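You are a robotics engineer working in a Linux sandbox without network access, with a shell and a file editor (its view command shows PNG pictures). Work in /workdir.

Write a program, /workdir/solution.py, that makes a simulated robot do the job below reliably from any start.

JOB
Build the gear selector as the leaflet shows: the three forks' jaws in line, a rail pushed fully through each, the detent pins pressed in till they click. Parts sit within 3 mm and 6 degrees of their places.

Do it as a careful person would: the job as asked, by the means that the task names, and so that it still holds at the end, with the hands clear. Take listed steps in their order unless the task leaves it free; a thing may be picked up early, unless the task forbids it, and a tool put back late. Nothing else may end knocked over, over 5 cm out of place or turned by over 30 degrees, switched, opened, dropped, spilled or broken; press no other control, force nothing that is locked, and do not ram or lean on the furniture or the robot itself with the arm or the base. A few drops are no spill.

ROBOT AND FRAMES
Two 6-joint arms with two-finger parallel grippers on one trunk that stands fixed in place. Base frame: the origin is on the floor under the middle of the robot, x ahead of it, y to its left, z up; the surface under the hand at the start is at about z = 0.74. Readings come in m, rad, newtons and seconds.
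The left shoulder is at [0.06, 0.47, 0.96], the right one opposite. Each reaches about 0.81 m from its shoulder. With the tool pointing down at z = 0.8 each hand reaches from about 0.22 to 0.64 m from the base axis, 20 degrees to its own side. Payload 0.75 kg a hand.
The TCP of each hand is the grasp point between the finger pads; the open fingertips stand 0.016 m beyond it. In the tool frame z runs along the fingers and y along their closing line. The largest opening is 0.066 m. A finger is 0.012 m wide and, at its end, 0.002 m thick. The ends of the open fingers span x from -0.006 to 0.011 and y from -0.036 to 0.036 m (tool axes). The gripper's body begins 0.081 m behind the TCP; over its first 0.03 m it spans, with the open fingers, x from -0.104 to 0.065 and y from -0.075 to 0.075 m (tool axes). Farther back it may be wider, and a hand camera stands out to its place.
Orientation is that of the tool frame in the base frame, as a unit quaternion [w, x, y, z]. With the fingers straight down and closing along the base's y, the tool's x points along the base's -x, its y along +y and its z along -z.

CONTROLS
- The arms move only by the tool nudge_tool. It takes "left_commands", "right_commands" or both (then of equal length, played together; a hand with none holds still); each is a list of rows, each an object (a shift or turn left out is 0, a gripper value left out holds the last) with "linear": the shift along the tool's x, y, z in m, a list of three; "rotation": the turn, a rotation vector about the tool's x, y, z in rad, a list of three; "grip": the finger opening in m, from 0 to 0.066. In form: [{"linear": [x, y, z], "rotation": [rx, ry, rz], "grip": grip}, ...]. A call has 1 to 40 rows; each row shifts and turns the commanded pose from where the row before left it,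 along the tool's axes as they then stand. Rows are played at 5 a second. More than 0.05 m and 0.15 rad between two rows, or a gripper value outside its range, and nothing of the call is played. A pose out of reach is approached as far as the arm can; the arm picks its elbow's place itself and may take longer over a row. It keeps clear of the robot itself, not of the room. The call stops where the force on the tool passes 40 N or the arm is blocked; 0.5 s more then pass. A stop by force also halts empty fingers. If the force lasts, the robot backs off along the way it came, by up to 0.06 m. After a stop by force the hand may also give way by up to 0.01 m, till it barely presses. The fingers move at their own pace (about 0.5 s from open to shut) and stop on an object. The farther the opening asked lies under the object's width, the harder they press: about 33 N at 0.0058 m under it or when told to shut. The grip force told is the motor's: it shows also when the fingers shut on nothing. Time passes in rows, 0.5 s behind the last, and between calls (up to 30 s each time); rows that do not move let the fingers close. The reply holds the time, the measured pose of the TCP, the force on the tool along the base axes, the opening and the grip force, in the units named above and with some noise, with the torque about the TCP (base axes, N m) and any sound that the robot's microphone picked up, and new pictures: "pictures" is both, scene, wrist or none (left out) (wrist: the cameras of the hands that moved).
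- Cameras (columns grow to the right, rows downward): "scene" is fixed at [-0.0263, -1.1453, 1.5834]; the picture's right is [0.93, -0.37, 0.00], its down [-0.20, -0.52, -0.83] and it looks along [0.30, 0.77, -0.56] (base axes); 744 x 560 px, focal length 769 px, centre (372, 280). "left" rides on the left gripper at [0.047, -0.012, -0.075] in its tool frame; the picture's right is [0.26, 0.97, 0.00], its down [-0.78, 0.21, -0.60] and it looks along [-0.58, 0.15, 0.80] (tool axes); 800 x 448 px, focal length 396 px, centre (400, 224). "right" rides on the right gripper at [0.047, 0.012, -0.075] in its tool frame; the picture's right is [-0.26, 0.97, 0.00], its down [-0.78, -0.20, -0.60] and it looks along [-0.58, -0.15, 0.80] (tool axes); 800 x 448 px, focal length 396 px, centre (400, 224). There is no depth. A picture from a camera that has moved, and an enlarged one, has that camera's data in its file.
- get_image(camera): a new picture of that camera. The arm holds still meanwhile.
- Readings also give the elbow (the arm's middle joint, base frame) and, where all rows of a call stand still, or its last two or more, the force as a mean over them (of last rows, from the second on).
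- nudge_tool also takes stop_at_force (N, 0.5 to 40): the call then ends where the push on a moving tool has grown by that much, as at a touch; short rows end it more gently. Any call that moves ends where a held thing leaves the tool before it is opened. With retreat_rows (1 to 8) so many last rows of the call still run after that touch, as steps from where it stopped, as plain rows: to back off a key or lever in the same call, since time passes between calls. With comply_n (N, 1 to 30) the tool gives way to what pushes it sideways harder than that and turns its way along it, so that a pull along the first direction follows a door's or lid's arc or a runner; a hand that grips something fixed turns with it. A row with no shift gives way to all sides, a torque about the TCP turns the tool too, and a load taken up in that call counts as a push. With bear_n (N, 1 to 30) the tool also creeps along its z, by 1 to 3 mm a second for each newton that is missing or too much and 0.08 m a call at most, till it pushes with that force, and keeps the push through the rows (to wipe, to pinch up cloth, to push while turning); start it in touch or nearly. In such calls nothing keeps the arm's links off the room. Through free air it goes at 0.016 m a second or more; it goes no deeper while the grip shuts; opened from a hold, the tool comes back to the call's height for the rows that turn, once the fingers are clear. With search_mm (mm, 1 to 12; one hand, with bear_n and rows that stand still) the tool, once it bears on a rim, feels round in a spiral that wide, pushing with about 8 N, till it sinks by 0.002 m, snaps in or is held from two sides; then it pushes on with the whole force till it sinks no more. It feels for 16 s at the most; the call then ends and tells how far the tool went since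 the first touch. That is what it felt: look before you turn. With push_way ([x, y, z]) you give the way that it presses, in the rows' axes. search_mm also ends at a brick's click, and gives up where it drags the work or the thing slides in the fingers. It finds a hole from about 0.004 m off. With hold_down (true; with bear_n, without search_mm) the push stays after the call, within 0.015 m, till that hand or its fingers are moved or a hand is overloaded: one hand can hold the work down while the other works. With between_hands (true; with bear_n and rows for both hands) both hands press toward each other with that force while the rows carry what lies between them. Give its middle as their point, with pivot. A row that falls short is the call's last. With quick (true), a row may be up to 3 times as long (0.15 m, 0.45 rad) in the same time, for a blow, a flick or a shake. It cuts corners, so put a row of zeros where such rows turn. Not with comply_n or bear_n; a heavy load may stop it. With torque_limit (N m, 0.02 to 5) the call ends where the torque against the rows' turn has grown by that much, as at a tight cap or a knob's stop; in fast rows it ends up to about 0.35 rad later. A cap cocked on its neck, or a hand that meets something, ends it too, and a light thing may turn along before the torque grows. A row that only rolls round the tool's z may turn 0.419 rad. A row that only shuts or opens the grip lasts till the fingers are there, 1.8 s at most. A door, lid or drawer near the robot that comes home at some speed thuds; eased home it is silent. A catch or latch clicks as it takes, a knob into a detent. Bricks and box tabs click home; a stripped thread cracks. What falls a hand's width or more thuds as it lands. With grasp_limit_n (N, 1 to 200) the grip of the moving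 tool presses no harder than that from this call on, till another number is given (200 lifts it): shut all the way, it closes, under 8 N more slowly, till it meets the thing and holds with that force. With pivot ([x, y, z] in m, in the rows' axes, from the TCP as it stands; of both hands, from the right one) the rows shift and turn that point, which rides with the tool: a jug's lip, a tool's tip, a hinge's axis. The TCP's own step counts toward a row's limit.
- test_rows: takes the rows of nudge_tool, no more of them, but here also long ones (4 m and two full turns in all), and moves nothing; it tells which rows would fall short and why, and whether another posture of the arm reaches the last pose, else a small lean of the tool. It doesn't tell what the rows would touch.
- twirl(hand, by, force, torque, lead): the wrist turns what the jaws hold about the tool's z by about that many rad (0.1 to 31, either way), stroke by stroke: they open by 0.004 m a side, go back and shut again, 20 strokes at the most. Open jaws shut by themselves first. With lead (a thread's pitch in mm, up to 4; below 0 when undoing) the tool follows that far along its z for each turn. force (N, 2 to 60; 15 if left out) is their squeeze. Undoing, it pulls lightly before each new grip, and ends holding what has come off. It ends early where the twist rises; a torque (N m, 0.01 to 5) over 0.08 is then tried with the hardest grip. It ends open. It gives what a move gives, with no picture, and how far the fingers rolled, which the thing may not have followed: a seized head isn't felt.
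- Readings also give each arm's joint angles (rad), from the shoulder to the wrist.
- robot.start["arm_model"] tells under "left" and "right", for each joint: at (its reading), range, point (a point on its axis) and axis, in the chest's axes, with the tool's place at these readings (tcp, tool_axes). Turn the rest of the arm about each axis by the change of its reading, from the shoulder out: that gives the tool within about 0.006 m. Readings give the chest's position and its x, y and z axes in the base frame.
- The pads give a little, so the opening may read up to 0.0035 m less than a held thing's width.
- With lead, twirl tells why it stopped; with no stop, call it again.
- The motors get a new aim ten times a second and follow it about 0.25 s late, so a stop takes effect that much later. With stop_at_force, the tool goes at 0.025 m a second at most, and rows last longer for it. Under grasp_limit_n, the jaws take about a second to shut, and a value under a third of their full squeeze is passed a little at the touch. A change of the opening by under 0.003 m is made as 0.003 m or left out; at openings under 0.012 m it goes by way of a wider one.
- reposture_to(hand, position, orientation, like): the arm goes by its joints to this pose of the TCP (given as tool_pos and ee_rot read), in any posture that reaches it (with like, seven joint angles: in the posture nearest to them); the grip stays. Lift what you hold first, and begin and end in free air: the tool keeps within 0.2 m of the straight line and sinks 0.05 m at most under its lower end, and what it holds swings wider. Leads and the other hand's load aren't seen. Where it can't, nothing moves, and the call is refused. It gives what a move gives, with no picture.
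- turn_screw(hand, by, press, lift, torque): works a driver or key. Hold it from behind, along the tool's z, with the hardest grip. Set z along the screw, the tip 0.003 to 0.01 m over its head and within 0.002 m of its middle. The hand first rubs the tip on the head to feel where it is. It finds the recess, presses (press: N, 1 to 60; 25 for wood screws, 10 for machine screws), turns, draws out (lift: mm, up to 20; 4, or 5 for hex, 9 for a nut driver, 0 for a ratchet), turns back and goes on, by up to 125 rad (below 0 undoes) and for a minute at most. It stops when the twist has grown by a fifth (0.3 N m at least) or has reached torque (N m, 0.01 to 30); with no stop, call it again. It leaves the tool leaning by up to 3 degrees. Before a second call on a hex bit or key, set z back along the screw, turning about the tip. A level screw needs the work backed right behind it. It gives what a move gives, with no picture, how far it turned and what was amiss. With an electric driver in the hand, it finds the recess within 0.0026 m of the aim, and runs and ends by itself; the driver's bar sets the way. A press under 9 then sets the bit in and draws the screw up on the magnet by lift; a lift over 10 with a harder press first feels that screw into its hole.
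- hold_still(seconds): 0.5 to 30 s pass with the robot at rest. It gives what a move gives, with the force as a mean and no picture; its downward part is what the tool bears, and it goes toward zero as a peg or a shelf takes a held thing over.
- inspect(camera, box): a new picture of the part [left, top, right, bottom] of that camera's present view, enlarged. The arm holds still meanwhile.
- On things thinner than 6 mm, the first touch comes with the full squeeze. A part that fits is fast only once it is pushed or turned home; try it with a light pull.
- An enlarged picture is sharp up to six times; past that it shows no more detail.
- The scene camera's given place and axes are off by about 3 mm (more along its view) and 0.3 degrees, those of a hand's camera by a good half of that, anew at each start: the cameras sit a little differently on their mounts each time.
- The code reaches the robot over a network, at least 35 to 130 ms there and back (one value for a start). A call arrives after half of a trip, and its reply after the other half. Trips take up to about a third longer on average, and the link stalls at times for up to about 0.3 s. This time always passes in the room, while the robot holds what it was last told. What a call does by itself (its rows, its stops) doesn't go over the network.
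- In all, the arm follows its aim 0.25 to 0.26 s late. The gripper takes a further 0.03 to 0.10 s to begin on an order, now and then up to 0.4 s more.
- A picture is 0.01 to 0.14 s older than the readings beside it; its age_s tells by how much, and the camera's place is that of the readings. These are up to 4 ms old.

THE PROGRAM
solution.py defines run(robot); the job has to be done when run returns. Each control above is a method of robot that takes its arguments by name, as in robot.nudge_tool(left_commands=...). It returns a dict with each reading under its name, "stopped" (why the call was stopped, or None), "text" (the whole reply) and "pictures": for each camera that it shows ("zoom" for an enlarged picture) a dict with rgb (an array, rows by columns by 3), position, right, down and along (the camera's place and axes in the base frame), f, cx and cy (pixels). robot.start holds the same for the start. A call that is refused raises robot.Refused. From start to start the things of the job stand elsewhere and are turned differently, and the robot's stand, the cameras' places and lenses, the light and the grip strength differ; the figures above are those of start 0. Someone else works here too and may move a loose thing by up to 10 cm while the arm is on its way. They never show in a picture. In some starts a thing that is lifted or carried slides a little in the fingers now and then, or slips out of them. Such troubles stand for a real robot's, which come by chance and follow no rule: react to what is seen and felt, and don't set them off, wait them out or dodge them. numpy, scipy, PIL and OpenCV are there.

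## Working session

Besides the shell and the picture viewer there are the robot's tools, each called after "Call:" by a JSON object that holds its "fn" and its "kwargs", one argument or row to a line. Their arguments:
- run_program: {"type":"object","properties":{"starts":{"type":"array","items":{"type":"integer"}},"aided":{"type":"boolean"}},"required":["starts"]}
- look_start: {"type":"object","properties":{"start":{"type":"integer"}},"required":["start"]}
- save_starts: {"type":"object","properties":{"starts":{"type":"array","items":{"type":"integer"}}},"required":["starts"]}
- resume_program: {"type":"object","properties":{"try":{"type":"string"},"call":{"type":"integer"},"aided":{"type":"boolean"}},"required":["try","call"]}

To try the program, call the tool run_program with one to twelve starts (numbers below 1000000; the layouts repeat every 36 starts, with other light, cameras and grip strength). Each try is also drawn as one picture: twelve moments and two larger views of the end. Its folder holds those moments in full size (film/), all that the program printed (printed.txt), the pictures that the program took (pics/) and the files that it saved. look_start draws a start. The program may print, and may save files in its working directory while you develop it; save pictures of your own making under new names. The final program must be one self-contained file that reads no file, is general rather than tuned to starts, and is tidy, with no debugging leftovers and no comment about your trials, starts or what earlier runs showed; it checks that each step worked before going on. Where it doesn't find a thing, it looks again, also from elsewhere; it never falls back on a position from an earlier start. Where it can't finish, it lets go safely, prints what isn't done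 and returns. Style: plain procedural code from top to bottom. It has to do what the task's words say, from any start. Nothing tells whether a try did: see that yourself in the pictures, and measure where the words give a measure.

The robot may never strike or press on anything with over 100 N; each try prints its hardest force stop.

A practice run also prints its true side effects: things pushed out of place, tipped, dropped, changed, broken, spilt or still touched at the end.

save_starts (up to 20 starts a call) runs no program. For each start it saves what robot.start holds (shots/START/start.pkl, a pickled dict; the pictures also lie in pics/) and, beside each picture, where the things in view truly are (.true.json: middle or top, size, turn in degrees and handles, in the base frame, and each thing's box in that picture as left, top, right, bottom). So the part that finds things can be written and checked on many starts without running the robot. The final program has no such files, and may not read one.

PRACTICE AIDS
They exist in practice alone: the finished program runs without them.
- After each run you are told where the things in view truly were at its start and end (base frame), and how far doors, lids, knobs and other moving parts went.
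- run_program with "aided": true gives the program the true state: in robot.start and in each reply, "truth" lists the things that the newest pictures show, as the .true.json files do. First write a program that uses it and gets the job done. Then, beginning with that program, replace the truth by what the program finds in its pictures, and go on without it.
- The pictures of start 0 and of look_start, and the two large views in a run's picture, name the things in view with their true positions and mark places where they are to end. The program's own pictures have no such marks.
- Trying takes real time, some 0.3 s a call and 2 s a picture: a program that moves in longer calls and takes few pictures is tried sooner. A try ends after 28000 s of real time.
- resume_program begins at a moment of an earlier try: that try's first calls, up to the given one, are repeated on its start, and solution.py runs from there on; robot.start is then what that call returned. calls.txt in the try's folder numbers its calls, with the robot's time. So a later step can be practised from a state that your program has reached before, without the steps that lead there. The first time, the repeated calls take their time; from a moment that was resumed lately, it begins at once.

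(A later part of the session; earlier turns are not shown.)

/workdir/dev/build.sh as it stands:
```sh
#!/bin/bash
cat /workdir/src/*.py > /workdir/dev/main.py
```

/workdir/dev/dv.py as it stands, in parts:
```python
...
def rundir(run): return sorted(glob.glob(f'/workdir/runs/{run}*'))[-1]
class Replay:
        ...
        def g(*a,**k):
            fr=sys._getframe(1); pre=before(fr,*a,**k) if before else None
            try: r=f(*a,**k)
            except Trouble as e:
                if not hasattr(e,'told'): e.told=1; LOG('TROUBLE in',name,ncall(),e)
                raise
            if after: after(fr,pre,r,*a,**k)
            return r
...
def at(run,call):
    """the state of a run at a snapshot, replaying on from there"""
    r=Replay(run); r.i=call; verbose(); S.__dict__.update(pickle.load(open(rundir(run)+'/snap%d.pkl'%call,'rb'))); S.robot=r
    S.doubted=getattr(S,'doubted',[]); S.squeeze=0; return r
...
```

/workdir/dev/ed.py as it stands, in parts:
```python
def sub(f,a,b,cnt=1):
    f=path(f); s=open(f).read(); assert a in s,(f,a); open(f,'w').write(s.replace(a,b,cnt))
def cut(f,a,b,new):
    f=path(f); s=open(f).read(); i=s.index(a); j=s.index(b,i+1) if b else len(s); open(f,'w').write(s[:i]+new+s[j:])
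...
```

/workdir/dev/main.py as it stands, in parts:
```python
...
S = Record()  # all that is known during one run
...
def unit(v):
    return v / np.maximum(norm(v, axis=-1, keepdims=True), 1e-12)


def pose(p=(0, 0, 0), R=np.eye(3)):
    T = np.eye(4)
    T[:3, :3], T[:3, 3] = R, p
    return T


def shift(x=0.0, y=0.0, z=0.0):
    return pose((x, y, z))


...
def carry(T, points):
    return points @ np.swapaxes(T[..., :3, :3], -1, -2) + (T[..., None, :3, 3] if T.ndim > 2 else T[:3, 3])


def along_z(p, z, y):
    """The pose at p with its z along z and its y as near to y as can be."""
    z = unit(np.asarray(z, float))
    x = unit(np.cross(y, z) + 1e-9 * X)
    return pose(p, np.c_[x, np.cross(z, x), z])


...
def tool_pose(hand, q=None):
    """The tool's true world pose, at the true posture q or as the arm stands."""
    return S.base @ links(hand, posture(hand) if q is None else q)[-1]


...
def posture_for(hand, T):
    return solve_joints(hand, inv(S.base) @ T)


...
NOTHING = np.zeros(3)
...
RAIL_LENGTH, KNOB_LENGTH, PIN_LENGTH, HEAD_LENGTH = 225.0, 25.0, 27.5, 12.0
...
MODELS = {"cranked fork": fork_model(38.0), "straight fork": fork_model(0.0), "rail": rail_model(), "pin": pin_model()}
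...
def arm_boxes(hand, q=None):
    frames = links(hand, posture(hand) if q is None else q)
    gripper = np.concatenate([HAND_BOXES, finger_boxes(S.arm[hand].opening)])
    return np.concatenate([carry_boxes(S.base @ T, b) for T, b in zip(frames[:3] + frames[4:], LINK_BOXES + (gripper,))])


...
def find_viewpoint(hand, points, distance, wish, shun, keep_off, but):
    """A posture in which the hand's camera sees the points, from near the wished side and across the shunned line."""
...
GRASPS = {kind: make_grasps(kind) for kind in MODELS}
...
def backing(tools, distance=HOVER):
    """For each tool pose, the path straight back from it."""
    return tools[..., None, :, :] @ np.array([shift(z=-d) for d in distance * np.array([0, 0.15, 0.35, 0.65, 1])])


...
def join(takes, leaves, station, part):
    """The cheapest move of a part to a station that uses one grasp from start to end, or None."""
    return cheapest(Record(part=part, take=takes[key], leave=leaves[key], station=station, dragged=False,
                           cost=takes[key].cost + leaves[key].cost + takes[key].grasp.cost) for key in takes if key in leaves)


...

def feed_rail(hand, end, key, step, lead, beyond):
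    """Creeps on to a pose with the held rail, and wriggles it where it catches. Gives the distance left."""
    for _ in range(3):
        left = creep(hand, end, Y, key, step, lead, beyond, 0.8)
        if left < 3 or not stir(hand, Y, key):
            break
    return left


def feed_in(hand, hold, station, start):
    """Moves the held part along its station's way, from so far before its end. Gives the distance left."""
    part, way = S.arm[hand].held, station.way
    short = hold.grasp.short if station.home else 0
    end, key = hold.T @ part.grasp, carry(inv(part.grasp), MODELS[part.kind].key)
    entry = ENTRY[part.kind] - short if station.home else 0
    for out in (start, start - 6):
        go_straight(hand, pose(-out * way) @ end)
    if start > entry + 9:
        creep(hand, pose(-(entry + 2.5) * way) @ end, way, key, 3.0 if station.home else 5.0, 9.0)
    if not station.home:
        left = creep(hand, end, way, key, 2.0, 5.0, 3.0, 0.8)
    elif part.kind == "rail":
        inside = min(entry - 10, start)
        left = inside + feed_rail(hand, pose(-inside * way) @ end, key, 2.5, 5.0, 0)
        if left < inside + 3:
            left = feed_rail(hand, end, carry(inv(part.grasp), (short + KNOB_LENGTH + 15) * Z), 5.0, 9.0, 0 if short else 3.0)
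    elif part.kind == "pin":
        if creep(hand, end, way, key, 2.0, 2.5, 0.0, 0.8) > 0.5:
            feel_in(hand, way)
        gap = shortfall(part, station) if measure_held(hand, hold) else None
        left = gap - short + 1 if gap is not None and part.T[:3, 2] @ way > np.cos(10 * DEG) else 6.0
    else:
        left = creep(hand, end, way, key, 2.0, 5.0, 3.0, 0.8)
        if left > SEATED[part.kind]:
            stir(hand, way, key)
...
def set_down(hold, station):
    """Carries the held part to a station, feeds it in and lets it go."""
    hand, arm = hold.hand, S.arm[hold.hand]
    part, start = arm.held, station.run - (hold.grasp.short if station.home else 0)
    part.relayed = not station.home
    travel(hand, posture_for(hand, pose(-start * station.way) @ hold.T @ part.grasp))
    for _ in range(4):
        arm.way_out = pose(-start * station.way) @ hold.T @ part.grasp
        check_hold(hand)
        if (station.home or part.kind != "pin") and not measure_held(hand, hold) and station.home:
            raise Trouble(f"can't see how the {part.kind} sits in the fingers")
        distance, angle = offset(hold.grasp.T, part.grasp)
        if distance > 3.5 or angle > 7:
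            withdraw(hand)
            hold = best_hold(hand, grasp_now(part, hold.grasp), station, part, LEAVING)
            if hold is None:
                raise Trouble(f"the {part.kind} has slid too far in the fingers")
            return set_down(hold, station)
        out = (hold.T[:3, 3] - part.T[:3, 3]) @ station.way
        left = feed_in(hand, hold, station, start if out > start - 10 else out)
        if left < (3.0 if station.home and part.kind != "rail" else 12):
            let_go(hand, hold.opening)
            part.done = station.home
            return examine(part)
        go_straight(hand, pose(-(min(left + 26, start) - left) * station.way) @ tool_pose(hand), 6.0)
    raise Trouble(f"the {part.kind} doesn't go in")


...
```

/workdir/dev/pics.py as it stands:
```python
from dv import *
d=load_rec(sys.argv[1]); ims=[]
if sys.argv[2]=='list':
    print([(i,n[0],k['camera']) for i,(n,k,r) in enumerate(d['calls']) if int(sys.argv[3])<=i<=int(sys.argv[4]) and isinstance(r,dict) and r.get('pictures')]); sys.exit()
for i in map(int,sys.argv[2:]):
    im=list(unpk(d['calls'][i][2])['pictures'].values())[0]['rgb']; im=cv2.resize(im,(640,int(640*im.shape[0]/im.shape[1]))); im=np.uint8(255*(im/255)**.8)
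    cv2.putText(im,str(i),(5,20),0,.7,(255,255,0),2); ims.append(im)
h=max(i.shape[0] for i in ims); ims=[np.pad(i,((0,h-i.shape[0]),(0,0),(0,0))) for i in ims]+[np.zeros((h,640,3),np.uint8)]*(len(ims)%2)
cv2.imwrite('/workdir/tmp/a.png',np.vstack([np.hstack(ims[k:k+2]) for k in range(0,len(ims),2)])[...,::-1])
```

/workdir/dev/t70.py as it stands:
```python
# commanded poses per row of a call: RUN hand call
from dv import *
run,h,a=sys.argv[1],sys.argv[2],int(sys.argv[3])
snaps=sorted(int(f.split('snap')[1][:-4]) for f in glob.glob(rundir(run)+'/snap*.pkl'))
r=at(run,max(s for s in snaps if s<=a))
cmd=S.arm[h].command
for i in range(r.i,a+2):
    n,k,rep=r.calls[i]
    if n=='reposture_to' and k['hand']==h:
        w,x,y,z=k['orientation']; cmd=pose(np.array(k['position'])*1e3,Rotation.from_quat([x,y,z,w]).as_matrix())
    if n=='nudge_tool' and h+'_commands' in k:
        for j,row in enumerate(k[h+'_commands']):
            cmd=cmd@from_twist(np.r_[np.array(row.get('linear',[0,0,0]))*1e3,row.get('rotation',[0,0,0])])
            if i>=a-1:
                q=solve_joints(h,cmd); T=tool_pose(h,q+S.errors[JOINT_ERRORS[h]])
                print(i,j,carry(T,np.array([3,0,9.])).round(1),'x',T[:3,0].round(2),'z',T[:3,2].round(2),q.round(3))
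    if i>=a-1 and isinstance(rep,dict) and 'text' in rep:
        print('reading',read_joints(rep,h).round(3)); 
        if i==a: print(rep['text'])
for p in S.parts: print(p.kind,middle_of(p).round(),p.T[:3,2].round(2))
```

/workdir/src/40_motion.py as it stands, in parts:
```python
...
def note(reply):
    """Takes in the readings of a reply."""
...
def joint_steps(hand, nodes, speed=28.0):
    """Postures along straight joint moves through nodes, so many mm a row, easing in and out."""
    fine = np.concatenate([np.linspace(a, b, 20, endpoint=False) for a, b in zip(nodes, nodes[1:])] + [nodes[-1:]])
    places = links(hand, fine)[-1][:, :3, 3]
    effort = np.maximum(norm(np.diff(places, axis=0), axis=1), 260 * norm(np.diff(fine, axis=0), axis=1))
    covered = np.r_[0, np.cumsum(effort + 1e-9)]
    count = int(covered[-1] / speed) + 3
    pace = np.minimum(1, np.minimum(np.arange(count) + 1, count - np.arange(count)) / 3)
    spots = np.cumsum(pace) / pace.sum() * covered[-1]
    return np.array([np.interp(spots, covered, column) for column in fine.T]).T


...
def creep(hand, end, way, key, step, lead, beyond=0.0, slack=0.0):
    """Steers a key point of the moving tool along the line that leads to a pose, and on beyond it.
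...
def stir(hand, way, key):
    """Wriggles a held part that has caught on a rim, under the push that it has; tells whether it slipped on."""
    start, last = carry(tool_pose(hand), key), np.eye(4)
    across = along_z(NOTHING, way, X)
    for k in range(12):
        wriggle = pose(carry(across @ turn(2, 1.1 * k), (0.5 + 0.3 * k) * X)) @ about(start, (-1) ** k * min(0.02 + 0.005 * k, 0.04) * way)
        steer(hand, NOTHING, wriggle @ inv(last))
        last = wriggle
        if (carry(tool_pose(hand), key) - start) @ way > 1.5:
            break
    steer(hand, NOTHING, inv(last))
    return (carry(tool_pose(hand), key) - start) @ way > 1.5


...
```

View /workdir/tmp/a.png

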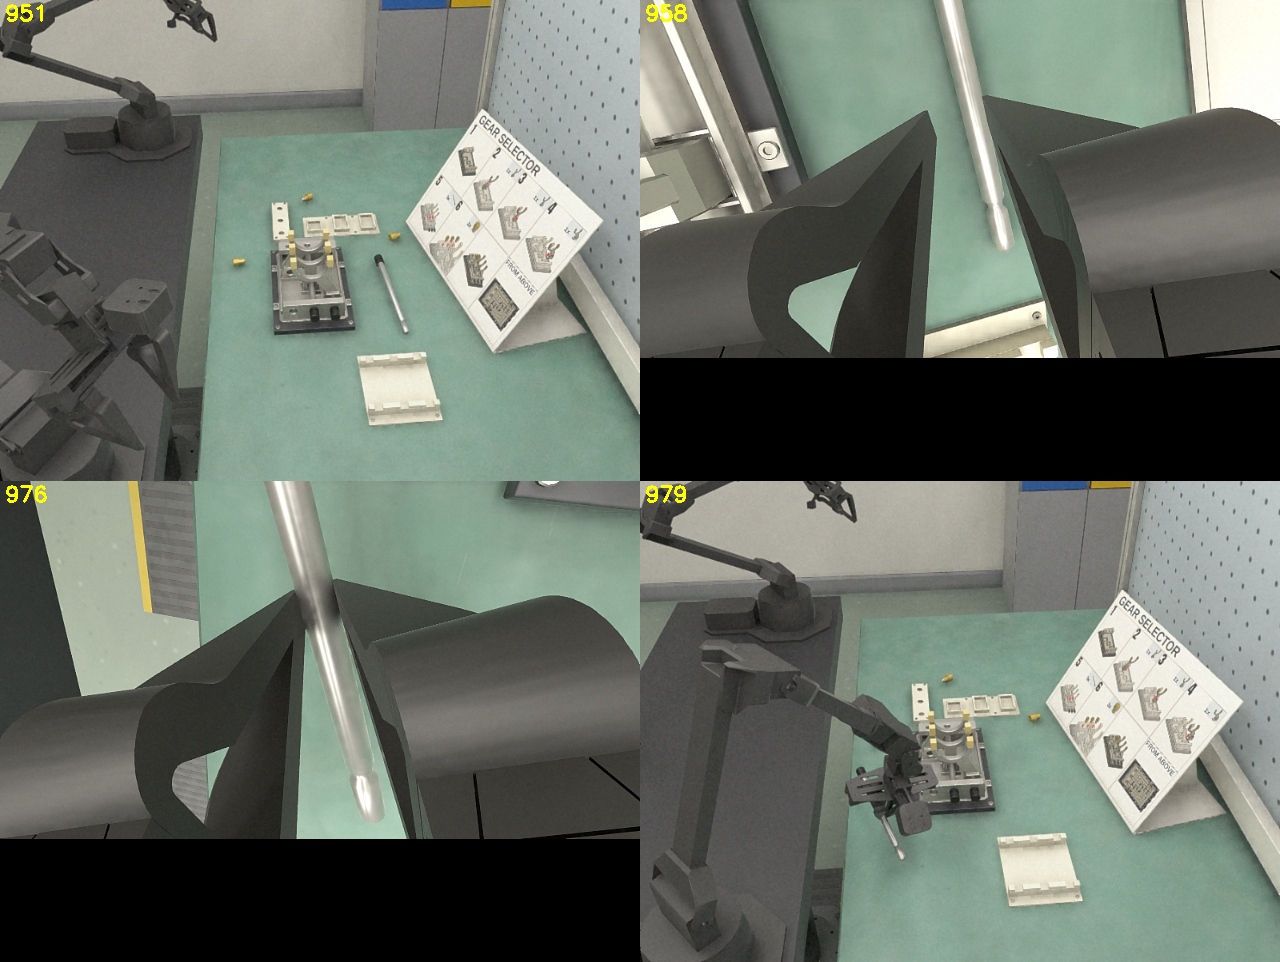

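```bash
cd /workdir/dev; export OMP_NUM_THREADS=1 OPENBLAS_NUM_THREADS=1; grep -H "force on the tool\|blocked" ../runs/0[23]*/log.txt | cut -c1-170; c=$(grep "force on the tool" ../runs/033_start143/log.txt | head -1 | awk '{print $4-1}'); python3 t70.py 033_start143 right $c | grep -v "^left\|^chest\|^pin\|^rail\|fork" | head -60
```

```text
../runs/020_start2/log.txt:TROUBLE in follow 791 the right arm was stopped: stopped in row 2 (right hand): the force on the tool passed its limit at 40 N (the readings ar
../runs/029_start3/log.txt:TROUBLE in make_move 1180 the left arm was stopped: stopped in row 6 (left hand): the force on the tool passed its limit at 40 N (the readings 
../runs/029_start3/log.txt:trouble the left arm was stopped: stopped in row 6 (left hand): the force on the tool passed its limit at 40 N (the readings are from after the
../runs/031_start102/log.txt:TROUBLE in steer 1130 the right arm was stopped: stopped in row 2 (right hand): the force on the tool passed its limit at 40 N (the readings 
../runs/032_start120/log.txt:TROUBLE in set_down 798 the right arm was stopped: stopped in row 18 (right hand): the arm was blocked; the commanded pose is now the measure
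../runs/033_start143/log.txt:TROUBLE in set_down 1288 the left arm was stopped: stopped in row 9 (left hand): the force on the tool passed its limit at 40 N (the readings
../runs/035_start179/log.txt:TROUBLE in set_down 973 the right arm was stopped: stopped in row 6 (right hand): the force on the tool passed its limit at 40 N (the reading
reading [-0.52 -1.    2.35  0.01  1.21 -0.02]
reading [-0.52 -1.    2.35  0.01  1.21 -0.02]
t: 2215.9
right_tool_pos: [0.2191, -0.5591, 1.0711]
right_ee_rot: [0.277, 0.239, 0.928, -0.071]
right_ft_force: [0.3, 0.4, -0.6]
right_torque: [-0.07, -0.07, -0.06]
right_opening: 0.0659
right_gripper_force: 0.1
right_joint angles: [-0.522, -0.997, 0.0, 2.347, 0.012, 1.211, -0.019]
right_elbow: [-0.1297, -0.3601, 1.1729]
stops so far: 1, the hardest at 40 N
stopped in row 9 (left hand): the force on the tool passed its limit at 40 N (the readings are from after the stop); the commanded pose is now the measured one
reading [-0.52 -1.    2.35  0.01  1.21 -0.02]
```

```bash
cd /workdir/dev; export OMP_NUM_THREADS=1 OPENBLAS_NUM_THREADS=1; python3 t70.py 033_start143 left 1287 | grep -v "^right\|^chest\|^pin\|^rail\|fork" | awk '$1!=1287 || $2<14' | head -50;  python3 t70.py 032_start120 right 797 | grep -v "^left\|^chest\|^pin\|^rail\|fork" | awk '$1!=796' | head -50; sed -n 1,176p ../src/10_base.py
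```

```text
1286 0 [163.   27.2  51.6] x [ 0.06  0.7  -0.71] z [ 0.18 -0.71 -0.68] [-0.57  1.11  0.81 -0.81  0.76  1.49]
1286 1 [161.4  26.7  57.6] x [ 0.06  0.7  -0.71] z [ 0.18 -0.71 -0.69] [-0.57  1.1   0.81 -0.8   0.78  1.47]
1286 2 [160.1  27.6  61.3] x [ 0.06  0.7  -0.71] z [ 0.18 -0.71 -0.69] [-0.57  1.08  0.83 -0.81  0.78  1.47]
1286 3 [159.9  27.7  67. ] x [ 0.06  0.7  -0.71] z [ 0.18 -0.71 -0.69] [-0.57  1.07  0.83 -0.8   0.78  1.46]
1286 4 [159.6  27.9  72.6] x [ 0.06  0.7  -0.71] z [ 0.18 -0.71 -0.69] [-0.57  1.06  0.83 -0.79  0.79  1.46]
1286 5 [159.4  28.1  78.3] x [ 0.06  0.7  -0.71] z [ 0.18 -0.71 -0.69] [-0.57  1.05  0.84 -0.79  0.79  1.45]
1286 6 [159.1  28.3  84.1] x [ 0.06  0.7  -0.71] z [ 0.18 -0.71 -0.69] [-0.57  1.04  0.84 -0.78  0.8   1.44]
1286 7 [158.9  28.4  89.7] x [ 0.06  0.7  -0.71] z [ 0.18 -0.71 -0.69] [-0.57  1.03  0.84 -0.78  0.81  1.43]
1286 8 [158.9  28.4  89.7] x [ 0.06  0.7  -0.71] z [ 0.18 -0.71 -0.69] [-0.57  1.03  0.84 -0.78  0.81  1.43]
reading [-0.57  1.1   0.85 -0.77  0.8   1.43]
1287 0 [155.7  33.1  61. ] x [ 0.04  0.72 -0.69] z [ 0.15 -0.69 -0.71] [-0.56  1.07  0.84 -0.78  0.8   1.44]
1287 1 [153.7  31.5  57.4] x [ 0.04  0.72 -0.69] z [ 0.15 -0.69 -0.71] [-0.57  1.08  0.83 -0.77  0.8   1.43]
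1287 2 [158.4  28.5  82. ] x [ 0.06  0.71 -0.7 ] z [ 0.17 -0.7  -0.69] [-0.57  1.04  0.83 -0.77  0.8   1.43]
1287 3 [162.2  26.1 106.8] x [ 0.08  0.7  -0.71] z [ 0.19 -0.71 -0.67] [-0.57  1.01  0.83 -0.77  0.8   1.43]
1287 4 [165.6  24.1 133.8] x [ 0.1   0.68 -0.72] z [ 0.21 -0.73 -0.65] [-0.57  0.97  0.83 -0.77  0.8   1.43]
1287 5 [166.8  19.2 159.2] x [ 0.12  0.67 -0.74] z [ 0.24 -0.74 -0.63] [-0.58  0.93  0.83 -0.77  0.8   1.42]
1287 6 [152.6  -0.6 172.1] x [ 0.13  0.66 -0.74] z [ 0.23 -0.75 -0.62] [-0.61  0.91  0.83 -0.75  0.78  1.38]
1287 7 [137.6 -19.7 185. ] x [ 0.14  0.64 -0.75] z [ 0.23 -0.76 -0.61] [-0.65  0.9   0.83 -0.74  0.77  1.34]
1287 8 [121.7 -38.1 198.1] x [ 0.15  0.63 -0.76] z [ 0.22 -0.77 -0.59] [-0.69  0.88  0.83 -0.73  0.76  1.31]
1287 9 [105.1 -55.7 211.1] x [ 0.15  0.62 -0.77] z [ 0.22 -0.78 -0.58] [-0.73  0.86  0.83 -0.72  0.74  1.27]
1287 10 [ 87.8 -72.5 224.2] x [ 0.16  0.6  -0.78] z [ 0.21 -0.8  -0.57] [-0.77  0.84  0.83 -0.7   0.73  1.23]
1287 11 [ 69.8 -88.5 237.4] x [ 0.17  0.58 -0.79] z [ 0.2  -0.81 -0.55] [-0.8   0.83  0.82 -0.69  0.72  1.19]
1287 12 [  51.2 -103.7  250.7] x [ 0.17  0.57 -0.81] z [ 0.19 -0.82 -0.54] [-0.84  0.81  0.82 -0.68  0.7   1.16]
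1287 13 [  30.9 -118.1  256.3] x [ 0.17  0.56 -0.81] z [ 0.18 -0.83 -0.53] [-0.88  0.8   0.82 -0.66  0.7   1.11]
reading [-0.62  1.05  0.86 -0.76  0.77  1.39]
t: 2215.9
left_tool_pos: [0.5522, 0.0003, 0.8131]
left_ee_rot: [0.311, 0.658, 0.653, -0.209]
left_ft_force: [3.8, -2.8, -1.2]
left_torque: [0.2, -0.03, -0.03]
left_opening: 0.0109
left_gripper_force: 33.7
left_joint angles: [0.621, 1.052, 0.0, 0.86, 0.756, 0.771, -1.389]
left_elbow: [0.296, 0.301, 1.057]
left joints allow a turn about the tool's z of: [1.571, -4.363]
stops so far: 1, the hardest at 40 N
stopped in row 9 (left hand): the force on the tool passed its limit at 40 N (the readings are from after the stop); the commanded pose is now the measured one
reading [-0.62  1.06  0.86 -0.75  0.78  1.39]
reading [ 0.68  0.82  1.18 -0.    1.11  2.21]
797 0 [  62.2 -169.3   56. ] x [-0.03  1.    0.01] z [ 0.02  0.01 -1.  ] [ 0.69  0.8   1.18 -0.01  1.11  2.21]
797 1 [  64.5 -170.2   52.1] x [-0.06  1.    0.02] z [ 0.01  0.02 -1.  ] [ 0.68  0.81  1.18 -0.    1.1   2.17]
797 2 [  65.4 -170.8   72.1] x [-0.13  0.99  0.03] z [ 0.04  0.04 -1.  ] [0.68 0.76 1.2  0.   1.1  2.1 ]
797 3 [  64.4 -174.    73.5] x [-0.23  0.97  0.03] z [ 0.04  0.04 -1.  ] [0.67 0.75 1.22 0.   1.09 2.  ]
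797 4 [  63.3 -177.1   74.9] x [-0.32  0.95  0.03] z [ 0.04  0.04 -1.  ] [0.67 0.73 1.24 0.   1.08 1.9 ]
797 5 [  62.1 -180.4   76.2] x [-0.41  0.91  0.02] z [ 0.04  0.04 -1.  ] [0.67 0.72 1.26 0.   1.07 1.79]
797 6 [  60.8 -183.6   77.6] x [-0.5   0.86  0.02] z [ 0.05  0.05 -1.  ] [0.66 0.71 1.28 0.   1.06 1.69]
797 7 [  59.5 -187.    78.9] x [-0.59  0.81  0.01] z [ 0.05  0.05 -1.  ] [0.66 0.7  1.3  0.   1.05 1.59]
797 8 [  58.2 -190.3   80.1] x [-0.66  0.75  0.  ] z [ 0.05  0.05 -1.  ] [0.65 0.68 1.32 0.   1.04 1.49]
797 9 [  56.9 -193.7   81.4] x [-0.73  0.68 -0.  ] z [ 0.05  0.05 -1.  ] [0.65 0.67 1.34 0.   1.03 1.38]
797 10 [  55.5 -197.1   82.6] x [-0.8   0.6  -0.01] z [ 0.05  0.05 -1.  ] [0.65 0.66 1.36 0.   1.03 1.28]
797 11 [  54.1 -200.7   83.8] x [-0.85  0.52 -0.02] z [ 0.05  0.05 -1.  ] [0.64 0.65 1.38 0.   1.02 1.17]
797 12 [  52.7 -204.1   84.9] x [-0.9   0.43 -0.03] z [ 0.06  0.05 -1.  ] [0.64 0.63 1.39 0.   1.01 1.07]
797 13 [  51.2 -207.6   86.1] x [-0.94  0.34 -0.04] z [ 0.06  0.06 -1.  ] [0.64 0.62 1.41 0.   1.   0.97]
797 14 [  49.7 -211.2   87.1] x [-0.97  0.25 -0.04] z [ 0.06  0.06 -1.  ] [0.63 0.61 1.43 0.01 0.99 0.86]
797 15 [  48.1 -214.8   88.1] x [-0.99  0.15 -0.05] z [ 0.06  0.06 -1.  ] [0.63 0.59 1.45 0.01 0.98 0.76]
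797 16 [  46.6 -218.4   89.3] x [-1.    0.05 -0.06] z [ 0.06  0.06 -1.  ] [0.62 0.58 1.47 0.01 0.97 0.66]
797 17 [  45.  -222.    90.3] x [-1.   -0.05 -0.07] z [ 0.07  0.06 -1.  ] [0.62 0.57 1.49 0.01 0.96 0.55]
797 18 [  43.4 -225.6   91.2] x [-0.99 -0.15 -0.08] z [ 0.07  0.06 -1.  ] [0.62 0.56 1.51 0.01 0.96 0.45]
797 19 [  41.7 -229.2   92.1] x [-0.97 -0.24 -0.08] z [ 0.07  0.06 -1.  ] [0.61 0.54 1.53 0.01 0.95 0.35]
797 20 [  40.1 -232.9   93.1] x [-0.94 -0.34 -0.09] z [ 0.07  0.06 -1.  ] [0.61 0.53 1.55 0.01 0.94 0.24]
797 21 [  38.4 -236.5   93.9] x [-0.9  -0.43 -0.1 ] z [ 0.07  0.07 -1.  ] [0.61 0.52 1.57 0.01 0.93 0.14]
797 22 [  36.7 -240.1   94.8] x [-0.85 -0.52 -0.1 ] z [ 0.08  0.07 -0.99] [0.6  0.51 1.59 0.01 0.92 0.04]
797 23 [  35.  -243.8   95.6] x [-0.79 -0.6  -0.1 ] z [ 0.08  0.07 -0.99] [ 0.6   0.49  1.6   0.01  0.91 -0.07]
797 24 [  33.1 -247.3   96.4] x [-0.73 -0.67 -0.11] z [ 0.08  0.07 -0.99] [ 0.59  0.48  1.62  0.01  0.9  -0.17]
797 25 [  31.3 -250.9   97.2] x [-0.66 -0.74 -0.11] z [ 0.08  0.07 -0.99] [ 0.59  0.47  1.64  0.01  0.89 -0.27]
797 26 [  29.5 -254.5   98. ] x [-0.58 -0.81 -0.11] z [ 0.08  0.07 -0.99] [ 0.59  0.46  1.66  0.01  0.89 -0.38]
797 27 [  27.7 -258.1   98.6] x [-0.5  -0.86 -0.11] z [ 0.09  0.07 -0.99] [ 0.58  0.44  1.68  0.01  0.88 -0.48]
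797 28 [  25.7 -261.6   99.3] x [-0.41 -0.91 -0.1 ] z [ 0.09  0.07 -0.99] [ 0.58  0.43  1.7   0.01  0.87 -0.58]
797 29 [  23.8 -265.1  100. ] x [-0.32 -0.94 -0.1 ] z [ 0.09  0.07 -0.99] [ 0.58  0.42  1.72  0.01  0.86 -0.69]
797 30 [  21.7 -268.6  100.7] x [-0.22 -0.97 -0.09] z [ 0.09  0.08 -0.99] [ 0.57  0.41  1.74  0.01  0.85 -0.79]
797 31 [  19.7 -272.   101.2] x [-0.12 -0.99 -0.09] z [ 0.09  0.08 -0.99] [ 0.57  0.39  1.76  0.01  0.84 -0.9 ]
797 32 [  17.6 -275.5  101.8] x [-0.03 -1.   -0.08] z [ 0.1   0.08 -0.99] [ 0.57  0.38  1.78  0.01  0.83 -1.  ]
797 33 [  15.5 -278.9  102.3] x [ 0.07 -0.99 -0.07] z [ 0.1   0.08 -0.99] [ 0.56  0.37  1.8   0.01  0.82 -1.1 ]
797 34 [  13.2 -282.3  102.8] x [ 0.17 -0.98 -0.06] z [ 0.1   0.08 -0.99] [ 0.56  0.35  1.82  0.01  0.81 -1.21]
797 35 [  11.  -285.6  103.3] x [ 0.27 -0.96 -0.05] z [ 0.1   0.08 -0.99] [ 0.56  0.34  1.83  0.01  0.81 -1.31]
797 36 [   8.7 -288.9  103.7] x [ 0.36 -0.93 -0.04] z [ 0.1   0.08 -0.99] [ 0.55  0.33  1.85  0.01  0.8  -1.41]
797 37 [   6.3 -292.3  104.2] x [ 0.45 -0.89 -0.03] z [ 0.11  0.08 -0.99] [ 0.55  0.32  1.87  0.01  0.79 -1.52]
797 38 [   3.9 -295.4  104.6] x [ 0.54 -0.84 -0.01] z [ 0.11  0.08 -0.99] [ 0.54  0.3   1.89  0.01  0.78 -1.62]
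797 39 [   1.4 -298.7  104.9] x [ 0.62 -0.79  0.  ] z [ 0.11  0.08 -0.99] [ 0.54  0.29  1.91  0.01  0.77 -1.72]
reading [0.65 0.65 1.47 0.04 1.03 0.96]
t: 1313.3
right_tool_pos: [0.4428, -0.1725, 0.8066]
right_ee_rot: [-0.015, 0.171, 0.985, 0.012]
right_ft_force: [-13.0, -7.4, 1.2]
right_torque: [-0.15, 0.05, -0.71]
right_opening: 0.0258
right_gripper_force: 32.4
right_joint angles: [0.646, 0.651, 0.0, 1.468, 0.045, 1.026, 0.963]
"""Builds the gear selector: three forks, then three rails, then three detent pins.

Lengths are in mm and angles in rad. The world frame is the housing's: its origin lies on the bench under
the middle of the black plate, y runs along the rails towards the pin holes, z is up. The housing and the
racks serve as a calibration target, from which the arms' joint errors and the cameras' places are found.
"""
import heapq
from contextlib import contextmanager, suppress
from functools import cache
from itertools import product
from types import SimpleNamespace as Record

import cv2
import numpy as np
from numpy.linalg import inv, norm
from scipy.spatial.transform import Rotation

HANDS = ("left", "right")
OTHER = {"left": "right", "right": "left"}
X, Y, Z = np.eye(3)
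DEG = np.pi / 180
S = Record()  # all that is known during one run


class Trouble(Exception):
    """A step that could not be done as planned."""


# ---------------------------------------------------------------------------------------------- geometry

def unit(v):
    return v / np.maximum(norm(v, axis=-1, keepdims=True), 1e-12)


def pose(p=(0, 0, 0), R=np.eye(3)):
    T = np.eye(4)
    T[:3, :3], T[:3, 3] = R, p
    return T


def shift(x=0.0, y=0.0, z=0.0):
    return pose((x, y, z))


def turn(axis, angle):
    """The turn about coordinate axis 0, 1 or 2; an array of angles gives an array of poses."""
    i, j = (axis + 1) % 3, (axis + 2) % 3
    T = np.zeros(np.shape(angle) + (4, 4))
    T[..., axis, axis] = T[..., 3, 3] = 1
    T[..., i, i] = T[..., j, j] = np.cos(angle)
    T[..., j, i] = np.sin(angle)
    T[..., i, j] = -np.sin(angle)
    return T


def from_twist(x):
    return pose(x[:3], Rotation.from_rotvec(x[3:]).as_matrix())


def to_twist(T):
    return np.r_[T[:3, 3], Rotation.from_matrix(T[:3, :3]).as_rotvec()]


def adjoint(T):
    """Carries a small twist from the frame T into the frame that T is given in."""
    R = T[:3, :3]
    return np.block([[R, np.cross(T[:3, 3], R.T).T], [np.zeros((3, 3)), R]])


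def carry(T, points):
    return points @ np.swapaxes(T[..., :3, :3], -1, -2) + (T[..., None, :3, 3] if T.ndim > 2 else T[:3, 3])


def along_z(p, z, y):
    """The pose at p with its z along z and its y as near to y as can be."""
    z = unit(np.asarray(z, float))
    x = unit(np.cross(y, z) + 1e-9 * X)
    return pose(p, np.c_[x, np.cross(z, x), z])


def box(x0, x1, y0, y1, z0, z1):
    """One box as a set of boxes. Each has five rows: its three axes, its middle, its half sizes."""
    low, high = np.array([x0, y0, z0], float), np.array([x1, y1, z1], float)
    return np.array([[X, Y, Z, (low + high) / 2, abs(high - low) / 2]])


def carry_boxes(T, boxes):
    out = boxes.copy()
    out[:, :4] = boxes[:, :4] @ T[:3, :3].T
    out[:, 3] += T[:3, 3]
    return out


def box_coordinates(points, boxes):
    axes = boxes[:, :3].reshape(-1, 3)
    middles = (axes * np.repeat(boxes[:, 3], 3, axis=0)).sum(1)
    return (points @ axes.T - middles).reshape(points.shape[:-1] + (len(boxes), 3))


def box_distance(points, boxes):
    """The distance from each point to the nearest box, below 0 inside one."""
    q = abs(box_coordinates(points, boxes)) - boxes[:, 4]
    return (norm(np.maximum(q, 0), axis=-1) + np.minimum(q.max(-1), 0)).min(-1)


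def hidden(points, eye, boxes):
    """Which points a box hides from the eye."""
    if not len(boxes) or not len(points):
        return np.zeros(len(points), bool)
    start = box_coordinates(points, boxes)
    way = box_coordinates(eye, boxes) - start + 1e-9
    middle, half = -start / way, boxes[:, 4] / abs(way)
    enter, leave = (middle - half).max(2), (middle + half).min(2)
    return ((enter < leave) & (leave > 0) & (enter < 1)).any(1)


# -------------------------------------------------------------------------------------------------- arms

BENCH_HEIGHT = 740.0
SHOULDER = {"left": np.array([60.0, 470.0, 959.9]), "right": np.array([60.0, -470.0, 959.9])}
JOINT_SIGN = {"left": np.array([-1, 1, 1, -1, 1, -1]), "right": np.ones(6)}
JOINT_INDEX = [0, 1, 3, 4, 5, 6]
UPPER_ARM, FOREARM, HAND_LENGTH, ELBOW_BEND = 305.9, 300.1, 199.7, 0.1959
JOINT_LOW = np.array([-2.2, -1.7, 0.40, -3.0, 0.2, -3.0])
JOINT_HIGH = np.array([2.2, 1.24, 2.95, 3.0, 2.15, 3.0])


def links(hand, q):
    """Base-frame poses of the turret, upper arm, forearm, wrist and tool; q may hold many postures."""
    turret = pose(SHOULDER[hand]) @ turn(2, q[..., 0])
    upper = turret @ turn(1, q[..., 1] + ELBOW_BEND)
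    fore = upper @ shift(z=UPPER_ARM) @ turn(1, q[..., 2] - ELBOW_BEND)
    wrist = fore @ shift(z=FOREARM) @ turn(2, q[..., 3])
    tool = wrist @ turn(1, q[..., 4]) @ turn(2, q[..., 5]) @ shift(z=HAND_LENGTH)
    return turret, upper, fore, wrist, tool


def joint_twists(frames):
    """Each joint's axis as a column: the twist that a unit turn of it gives to the rest of the arm."""
    turret, upper, fore, wrist, tool = frames
    axes = np.array([turret[:3, 2], upper[:3, 1], fore[:3, 1], wrist[:3, 2], wrist[:3, 1], tool[:3, 2]])
    points = np.array([T[:3, 3] for T in (turret, upper, fore, wrist, wrist, wrist)])
    return np.c_[np.cross(points, axes), axes].T


def solve_joints(hand, T):
    """The posture for one or many base-frame tool poses; past full stretch the elbow comes out straight."""
    w = T[..., :3, 3] - HAND_LENGTH * T[..., :3, 2] - SHOULDER[hand]
    waist = np.arctan2(w[..., 1], w[..., 0])
    cosine = ((w * w).sum(-1) - UPPER_ARM ** 2 - FOREARM ** 2) / (2 * UPPER_ARM * FOREARM)
    bend = np.arccos(np.clip(cosine, -1, 1))
    lean = (np.arctan2(norm(w[..., :2], axis=-1), w[..., 2])
            - np.arctan2(FOREARM * np.sin(bend), UPPER_ARM + FOREARM * np.cos(bend)))
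    M = turn(1, -lean - bend) @ turn(2, -waist) @ T
    return np.stack([waist, lean - ELBOW_BEND, bend + ELBOW_BEND, np.arctan2(M[..., 1, 2], M[..., 0, 2]),
                     np.arccos(np.clip(M[..., 2, 2], -1, 1)), np.arctan2(M[..., 2, 1], -M[..., 2, 0])], -1)


def tool_pose(hand, q=None):
    """The tool's true world pose, at the true posture q or as the arm stands."""
    return S.base @ links(hand, posture(hand) if q is None else q)[-1]


def posture(hand):
    return S.arm[hand].reading + S.errors[JOINT_ERRORS[hand]]


def posture_for(hand, T):
    return solve_joints(hand, inv(S.base) @ T)


def in_range(hand, q):
    reading = q - S.errors[JOINT_ERRORS[hand]]
    return ((reading > JOINT_LOW + 0.06) & (reading < JOINT_HIGH - 0.06)).all(-1)
```

```bash
cd /workdir; grep "step \(59[0-7]\|63[6-9]\|64[0-9]\|65[0-5]\|81[6-9]\|82[0-9]\|107[2-9]\|108[0-9]\) " runs/035_start179/log.txt | cut -c1-120; cat > dev/t71.py <<'EOF'
# side offsets while a rail runs in its first bore
import glob,re,numpy as np
for f in sorted(glob.glob('/workdir/runs/03[34]*/log.txt')):
    out=[];cur=[];k=None;doubt=0
    for l in open(f):
        if l.startswith('MOVE'): k=l.split()[2]=='rai' and 'RELAY' not in l
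        if l.startswith('PUSH'): k=False
        m=re.search(r'measure_held.*doubt (\S+)',l)
        if m: doubt=m[1]
        m=re.search(r'left (\S+) side \[(.*?)\] rot \[(.*?)\]',l)
        if m and k and 60<float(m[1])<125: cur.append(np.r_[[float(a) for a in m[2].split()],[float(a) for a in m[3].split()]])
        if 'crept' in l and cur:
            c=np.mean(cur,0); out.append('(%.1f,%.1f d%s)'%(c[0],c[2],doubt)); cur=[]
    print(f.split('/')[-2],' '.join(out))
EOF
python3 dev/t71.py
```

```text
    step 590 behind 0.0 left 10.7 side [-0.2  0.  -1. ] rot [0. 1. 2.] F [-7. -3. -1.] 
    step 591 behind 0.0 left 8.2 side [ 0.9  0.  -0.2] rot [ 1. -1.  1.] F [-7. -2. -1.] 
    step 592 behind 0.0 left 5.2 side [0.7 0.  0. ] rot [ 1. -0.  1.] F [-7. -2. -1.] 
    step 593 behind 0.0 left 2.2 side [-0.1  0.  -0.1] rot [1. 0. 1.] F [-6. -2.  0.] 
    step 594 behind 0.0 left -0.2 side [0.2 0.  0.5] rot [ 0. -1.  1.] F [-7. -3. -1.] 
    step 595 behind 0.0 left 10.4 side [-0.4  0.   0.1] rot [-0.  0.  2.] F [-6. -3. -1.] 
    step 596 behind 0.0 left 10.5 side [ 0.6  0.  -1.1] rot [-3. -1.  2.] F [-6. -6.  0.] 
    step 597 behind 2.6 left 10.6 side [ 0.9  0.  -1.6] rot [-6. -1.  2.] F [-6. -8.  0.] 
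    step 636 behind 0.0 left 6.9 side [-0.7  0.   0.1] rot [-3.  2.  3.] F [-6. -2. -0.] 
    step 637 behind 0.0 left 3.7 side [-0.2  0.  -0.2] rot [-3.  2.  3.] F [-6. -2. -1.] 
    step 638 behind 0.0 left 0.9 side [-0.3  0.   0.3] rot [-3.  1.  4.] F [-6. -1. -1.] 
    step 639 behind 0.0 left 0.6 side [-0.1  0.  -0.2] rot [-3.  1.  4.] F [-6. -1. -1.] 
    step 640 behind 0.0 left -0.5 side [ 0.5  0.  -0.6] rot [-3.  1.  3.] F [-6. -2. -1.] 
    step 641 behind 0.0 left 10.0 side [-0.5  0.  -0.9] rot [-4.  1.  4.] F [-6. -3. -0.] 
    step 642 behind 0.0 left 9.9 side [-0.   0.  -0.6] rot [-6. -1.  8.] F [-7. -5.  1.] 
    step 643 behind 2.5 left 6.3 side [-0.7  0.  -1.2] rot [-7. -1. 10.] F [-7. -4.  1.] 
    step 644 behind 0.0 left 2.4 side [-0.5  0.  -0.8] rot [-5. -0.  9.] F [-6. -3. -1.] 
    step 645 behind 0.0 left 0.3 side [-0.3  0.  -0.5] rot [-5. -0.  8.] F [-7. -4. -2.] 
    step 646 behind 0.0 left -0.6 side [-0.7  0.  -0.7] rot [-5.  1.  8.] F [-7. -3. -0.] 
    step 647 behind 0.0 left 118.2 side [-0.   0.   0.2] rot [-1.  2.  5.] F [-6. -3.  1.] 
    step 648 behind 0.0 left 112.5 side [-0.2  0.   0.5] rot [1. 2. 3.] F [-7. -3.  1.] 
    step 649 behind 0.0 left 107.5 side [ 0.2  0.  -0.1] rot [2. 1. 6.] F [-6. -2. -0.] 
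    step 650 behind 0.0 left 102.3 side [-0.3  0.   0. ] rot [2. 2. 2.] F [-7. -2. -0.] 
    step 651 behind 0.0 left 96.7 side [-0.1  0.   0.2] rot [ 2. -1.  4.] F [-7. -3.  1.] 
    step 652 behind 0.0 left 92.0 side [0.1 0.  0.1] rot [ 2. -2.  5.] F [-7. -4. -1.] 
    step 653 behind 0.0 left 86.8 side [-0.   0.   0.2] rot [ 2. -4.  6.] F [-7. -4.  0.] 
    step 654 behind 0.0 left 81.9 side [0.5 0.  0.1] rot [ 2. -4.  7.] F [-8. -4.  0.] 
    step 655 behind 0.0 left 76.6 side [-0.2  0.   0. ] rot [ 1.  2. -1.] F [-8. -4.  0.] 
    step 816 behind 0.0 left 7.8 side [ 0.2  0.  -0.2] rot [-3.  1.  3.] F [-6. -2. -0.] 
    step 817 behind 0.0 left 5.1 side [-1.2  0.  -0.5] rot [-3.  3.  6.] F [-5. -3.  0.] 
    step 818 behind 0.0 left 2.4 side [0.5 0.  0.6] rot [-2.  1.  4.] F [-4. -3. -0.] 
    step 819 behind 0.0 left 0.0 side [-0.1  0.   0. ] rot [-3.  2.  5.] F [-5. -4. -0.] 
    step 820 behind 0.0 left 10.0 side [ 0.4  0.  -0.5] rot [-3.  2.  4.] F [-6. -2.  1.] 
    step 821 behind 0.0 left 8.1 side [-0.4  0.  -0.3] rot [-5.  1.  8.] F [-6. -5.  1.] 
    step 822 behind 0.0 left 5.4 side [-0.1  0.  -0.9] rot [-4.  2.  7.] F [-5. -2. -0.] 
    step 823 behind 0.0 left 2.7 side [-0.6  0.  -0.6] rot [-4.  3.  5.] F [-5. -2. -1.] 
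    step 824 behind 0.0 left -0.2 side [-0.3  0.  -0.1] rot [-3.  2.  6.] F [-6. -3. -1.] 
    step 825 behind 0.0 left 118.3 side [0.2 0.  0.1] rot [-4.  2.  5.] F [-5. -3. -0.] 
    step 826 behind 0.0 left 113.0 side [0.1 0.  0.4] rot [-4.  1.  6.] F [-5. -4. -1.] 
    step 827 behind 0.0 left 107.5 side [ 0.4  0.  -0. ] rot [-3.  1.  8.] F [-6. -3. -0.] 
    step 828 behind 0.0 left 102.4 side [0.3 0.  0.1] rot [-4. -0.  6.] F [-4. -3. -0.] 
    step 829 behind 0.0 left 97.7 side [0.3 0.  0.2] rot [-3.  1.  5.] F [-6. -3. -1.] 
    step 1072 behind 0.0 left 7.8 side [0.2 0.  0.1] rot [-1.  1.  2.] F [-5. -3. -0.] 
    step 1073 behind 0.0 left 5.6 side [ 0.1  0.  -0.4] rot [-1.  2.  3.] F [-4. -2. -0.] 
    step 1074 behind 0.0 left 1.9 side [-0.8  0.   0.1] rot [-2.  1.  5.] F [-6. -2. -1.] 
    step 1075 behind 0.0 left -0.2 side [-0.8  0.  -0.2] rot [-2.  2.  4.] F [-5. -3. -0.] 
    step 1076 behind 0.0 left 10.3 side [-0.4  0.  -0. ] rot [-2.  2.  4.] F [-6. -4.  0.] 
    step 1077 behind 0.0 left 9.6 side [-1.   0.  -0.9] rot [-4.  3.  6.] F [-6. -4.  1.] 
    step 1078 behind 1.5 left 5.1 side [-1.1  0.  -0.4] rot [-3.  1.  9.] F [-6. -2.  0.] 
    step 1079 behind 0.0 left 2.8 side [-1.3  0.  -0.3] rot [-3.  1. 11.] F [-7. -3.  0.] 
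    step 1080 behind 0.0 left 0.2 side [-1.   0.  -0.3] rot [-3.  1. 11.] F [-6. -4. -0.] 
    step 1081 behind 0.0 left 118.6 side [-0.5  0.   0.1] rot [-5. -2.  4.] F [-6. -3. -1.] 
    step 1082 behind 0.0 left 113.3 side [-1.   0.   0.3] rot [-5. -0.  1.] F [-5. -4.  1.] 
    step 1083 behind 0.0 left 108.1 side [-0.2  0.  -0.1] rot [-5. -3.  5.] F [-6. -3. -0.] 
    step 1084 behind 0.0 left 103.5 side [-0.4  0.  -0.8] rot [-0. -0.  2.] F [-6. -3.  0.] 
    step 1085 behind 0.0 left 98.8 side [-0.7  0.  -1.1] rot [ 1.  2. -2.] F [-5. -4.  1.] 
    step 1086 behind 0.0 left 93.1 side [-0.9  0.  -0.7] rot [ 1.  1. -2.] F [-5. -4.  0.] 
    step 1087 behind 0.0 left 87.6 side [-0.4  0.  -0.8] rot [ 1. -2.  1.] F [-6. -5. -1.] 
    step 1088 behind 0.0 left 83.1 side [-0.6  0.  -0.6] rot [ 1. -1. -1.] F [-7. -4.  1.] 
    step 1089 behind 0.0 left 78.6 side [-0.6  0.  -0.5] rot [ 1. -0. -1.] F [-7. -5. -0.] 
033_start122 (-1.3,0.1 d0.34) (-0.9,0.1 d0.53) (0.6,-0.2 d0.63)
033_start132 (0.7,-0.7 d0.49) (0.0,-0.7 d0.61) (-0.0,-0.6 d0.48)
033_start133 (0.0,-0.5 d0.52) (-0.1,-0.6 d0.41) (-0.3,-0.7 d0.51)
033_start134 (-0.1,0.1 d0.32) (-1.0,0.0 d0.40) (-0.9,-0.5 d0.75)
033_start135 (0.3,-0.3 d0.48) (-0.7,-0.3 d0.45) (-0.6,-0.5 d0.39)
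033_start136 (-0.7,-0.7 d0.51) (0.7,-0.1 d0.53) (0.7,-0.2 d0.48)
033_start140 (-0.1,-0.8 d0.59) (-0.2,0.2 d0.63) (0.3,-0.7 d0.59)
033_start141 (-1.1,-0.4 d0.26) (0.0,0.8 d0.42) (-0.1,0.7 d0.27)
033_start142 (0.3,-0.4 d0.72) (0.2,-0.5 d0.65) (0.0,-0.7 d0.59)
033_start143 (-0.2,-0.3 d0.97) (-0.1,-0.9 d0.97) (-0.1,-0.6 d1.01)
034_start144 (0.0,0.1 d0.34) (-0.6,-0.4 d0.33) (0.5,0.0 d0.55)
034_start145 (0.6,-0.2 d0.31) (-0.3,-0.3 d0.46) (0.3,0.2 d0.33)
034_start146 (-0.0,-0.9 d0.32) (0.2,-0.8 d0.31) (0.7,-0.2 d0.36)
034_start147 (0.2,-0.6 d0.26) (0.9,-0.4 d0.28) (-0.3,0.0 d0.63)
034_start148 (-0.1,-0.1 d0.34) (-0.3,-0.7 d0.32) (-0.6,-0.7 d0.34)
034_start159 (0.4,-0.9 d0.98) (0.5,-0.7 d0.51) (0.2,-0.9 d0.64)
034_start163 (0.0,0.4 d0.30) (-0.7,0.7 d0.48) (-0.7,0.4 d0.36)
034_start167 (-0.4,-0.6 d0.93) (0.6,-0.7 d0.73) (-0.1,-0.6 d0.94) (-0.2,-0.2 d1.00)
034_start170 (0.5,0.7 d0.29) (-0.8,-0.5 d0.76) (-0.5,0.0 d0.30)
034_start173 (0.3,0.3 d0.35) (-0.3,0.9 d0.34) (0.4,0.9 d0.34)
034_start179 (-0.3,-0.6 d0.99) (-0.5,-0.2 d0.89) (-0.3,-0.9 d0.94) (-0.5,-0.5 d0.98) (-0.4,-0.6 d1.32)
```

```bash
cd /workdir; export OMP_NUM_THREADS=1 OPENBLAS_NUM_THREADS=1; cat > tmp/e1.py <<'EOF'
from ed import *
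sub(40,'''    """Wriggles a held part that has caught on a rim, under the push that it has; tells whether it slipped on."""''','''    """Wriggles a held fork that has caught on a rim, under the push that it has, till it slips on."""''')
sub(40,'''    return (carry(tool_pose(hand), key) - start) @ way > 1.5
''','')
cut(80,'def feed_rail(','def feed_in(','')
sub(80,'''        left = inside + feed_rail(hand, pose(-inside * way) @ end, key, 2.5, 5.0, 0)
        if left < inside + 3:
            left = feed_rail(hand, end, carry(inv(part.grasp), (short + KNOB_LENGTH + 15) * Z), 5.0, 9.0, 0 if short else 3.0)
''','''        left = inside + creep(hand, pose(aside - inside * way) @ end, way, key, 2.5, 6.0, 0.0, 0.8)
        if left < inside + 3:
            left = creep(hand, end, way, carry(inv(part.grasp), (short + KNOB_LENGTH + 15) * Z), 5.0, 9.0, 0 if short else 3.0, 0.8)
''')
sub(80,'''        if left < (3.0 if station.home and part.kind != "rail" else 12):''','''        if left < (3.0 if station.home else 12):''')
sub(40,'''    """Postures along straight joint moves through nodes, so many mm a row, easing in and out."""''','''    """Postures along straight joint moves through nodes, so many mm a row, easing in and out.

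    With the elbow nearly straight it goes more slowly, as the joints' drag then reads as a large force.
    """''')
sub(40,'''    covered = np.r_[0, np.cumsum(effort + 1e-9)]''','''    covered = np.r_[0, np.cumsum(effort * np.interp(fine[1:, 2], (0.8, 1.2), (2.5, 1.0)) + 1e-9)]''')
EOF
PYTHONPATH=dev python3 tmp/e1.py; bash dev/build.sh; cat dev/ed.py; cat > dev/t72.py <<'EOF'
from dv import *
run,call=sys.argv[1],int(sys.argv[2])
snaps=sorted(int(f.split('snap')[1][:-4]) for f in glob.glob(rundir(run)+'/snap*.pkl'))
r=at(run,max(s for s in snaps if s<=call))
rep=[c[2] for c in r.calls[:call+1] if isinstance(c[2],dict) and 'left_opening' in c[2]][-1]
note(rep); T=tool_pose('right'); g=[g for g in GRASPS['rail'] if g.short==67]
part=Record(kind='rail',done=False)
part.T=along_z(carry(T,np.array([3,0,10.]))-70*Y,Y,X); part.grasp=inv(part.T)@T; S.parts.append(part); S.arm['right'].held=part
print(part.T[:3,3], carry(part.T,225*Z))
keep=[arm_boxes('right',q) for q in posture_for('right',backing(shift(y=158)@T))[::2]]
edges=MODELS['rail'].edges
for lo in (0,110,160):
    e=edges[edges[:,0,2]>=lo]
    points=carry(part.T,e[np.linspace(0,len(e)-1,14).astype(int),0]); shun=np.array([0,0,1.])
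    for k in range(3):
        d=170+np.ptp(points,axis=0).max()/2
        q=find_viewpoint('left',points,d,NOTHING,shun,keep,part)
        if q is None: q=find_viewpoint('left',points,1.35*d,NOTHING,shun,keep,part); print('farther')
        if q is None: print(lo,None); break
        eye=(tool_pose('left',q)@S.mount['left'])[:3,3]; ray=carry(part.T,210*Z)-eye
        print(lo,eye.round(),unit(ray).round(2),norm(ray).round()); shun=unit(ray*(1,0,1)); S.arm['left'].reading=q
EOF
cd dev; python3 t72.py 035_start179 571
```

```text
def sub(f,a,b,cnt=1):
    f=path(f); s=open(f).read(); assert a in s,(f,a); open(f,'w').write(s.replace(a,b,cnt))
def cut(f,a,b,new):
    f=path(f); s=open(f).read(); i=s.index(a); j=s.index(b,i+1) if b else len(s); open(f,'w').write(s[:i]+new+s[j:])
def path(f):
    import glob
    return glob.glob('/workdir/src/%d_*.py'%f)[0] if isinstance(f,int) else '/workdir/'+f
[  35.1  -354.01   37.25] [  35.1  -129.01   37.25]Traceback (most recent call last):
  File "/workdir/dev/t72.py", line 17, in <module>
    q=find_viewpoint('left',points,d,NOTHING,shun,keep,part)
  File "/workdir/dev/main.py", line 1082, in find_viewpoint
    unseen = (unseen[:, None] | blocked_for(hand, carry(inv(cameras), points))).mean(-1)
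                                ~~~~~~~~~~~^^^^^^^^^^^^^^^^^^^^^^^^^^^^^^^^^^^
  File "/workdir/dev/main.py", line 1064, in blocked_for
    picture = S.robot.start["pictures"][hand]
              ~~~~~~~~~~~~~~~~~~~~~~~~~^^^^^^
KeyError: 'left'
```

```bash
cd /workdir/dev; export OMP_NUM_THREADS=1 OPENBLAS_NUM_THREADS=1; sed -i "s/^rep=\[/r.start=unpk(load_rec('034_start179')['start'])\nrep=[/" t72.py; python3 t72.py 035_start179 571; python3 pics.py 035_start179 list 565 590
```

```text
[  35.1  -354.01   37.25] [  35.1  -129.01   37.25]
0 [-176. -175.  204.] [ 0.78  0.11 -0.61] 271.0
0 [-176. -175.  204.] [ 0.78  0.11 -0.61] 271.0
0 [-176. -175.  204.] [ 0.78  0.11 -0.61] 271.0
farther
110 [-170.   23.  133.] [ 0.73 -0.59 -0.34] 281.0
farther
110 [ 35.  -3. 285.] [-0.   -0.49 -0.87] 285.0
farther
110 [-170.   23.  133.] [ 0.73 -0.59 -0.34] 281.0
farther
160 [-122.   -5.  198.] [ 0.59 -0.53 -0.61] 264.0
farther
160 [ 35.  -1. 259.] [ 0.   -0.54 -0.84] 264.0
farther
160 [-169.  -77.  198.] [ 0.76 -0.25 -0.6 ] 269.0
[(567, 'g', 'right'), (568, 'i', 'right'), (570, 'g', 'scene'), (574, 'g', 'left'), (575, 'i', 'left'), (576, 'i', 'left'), (579, 'g', 'left'), (580, 'i', 'left'), (581, 'i', 'left'), (584, 'g', 'left'), (585, 'i', 'left'), (586, 'i', 'left')]
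```

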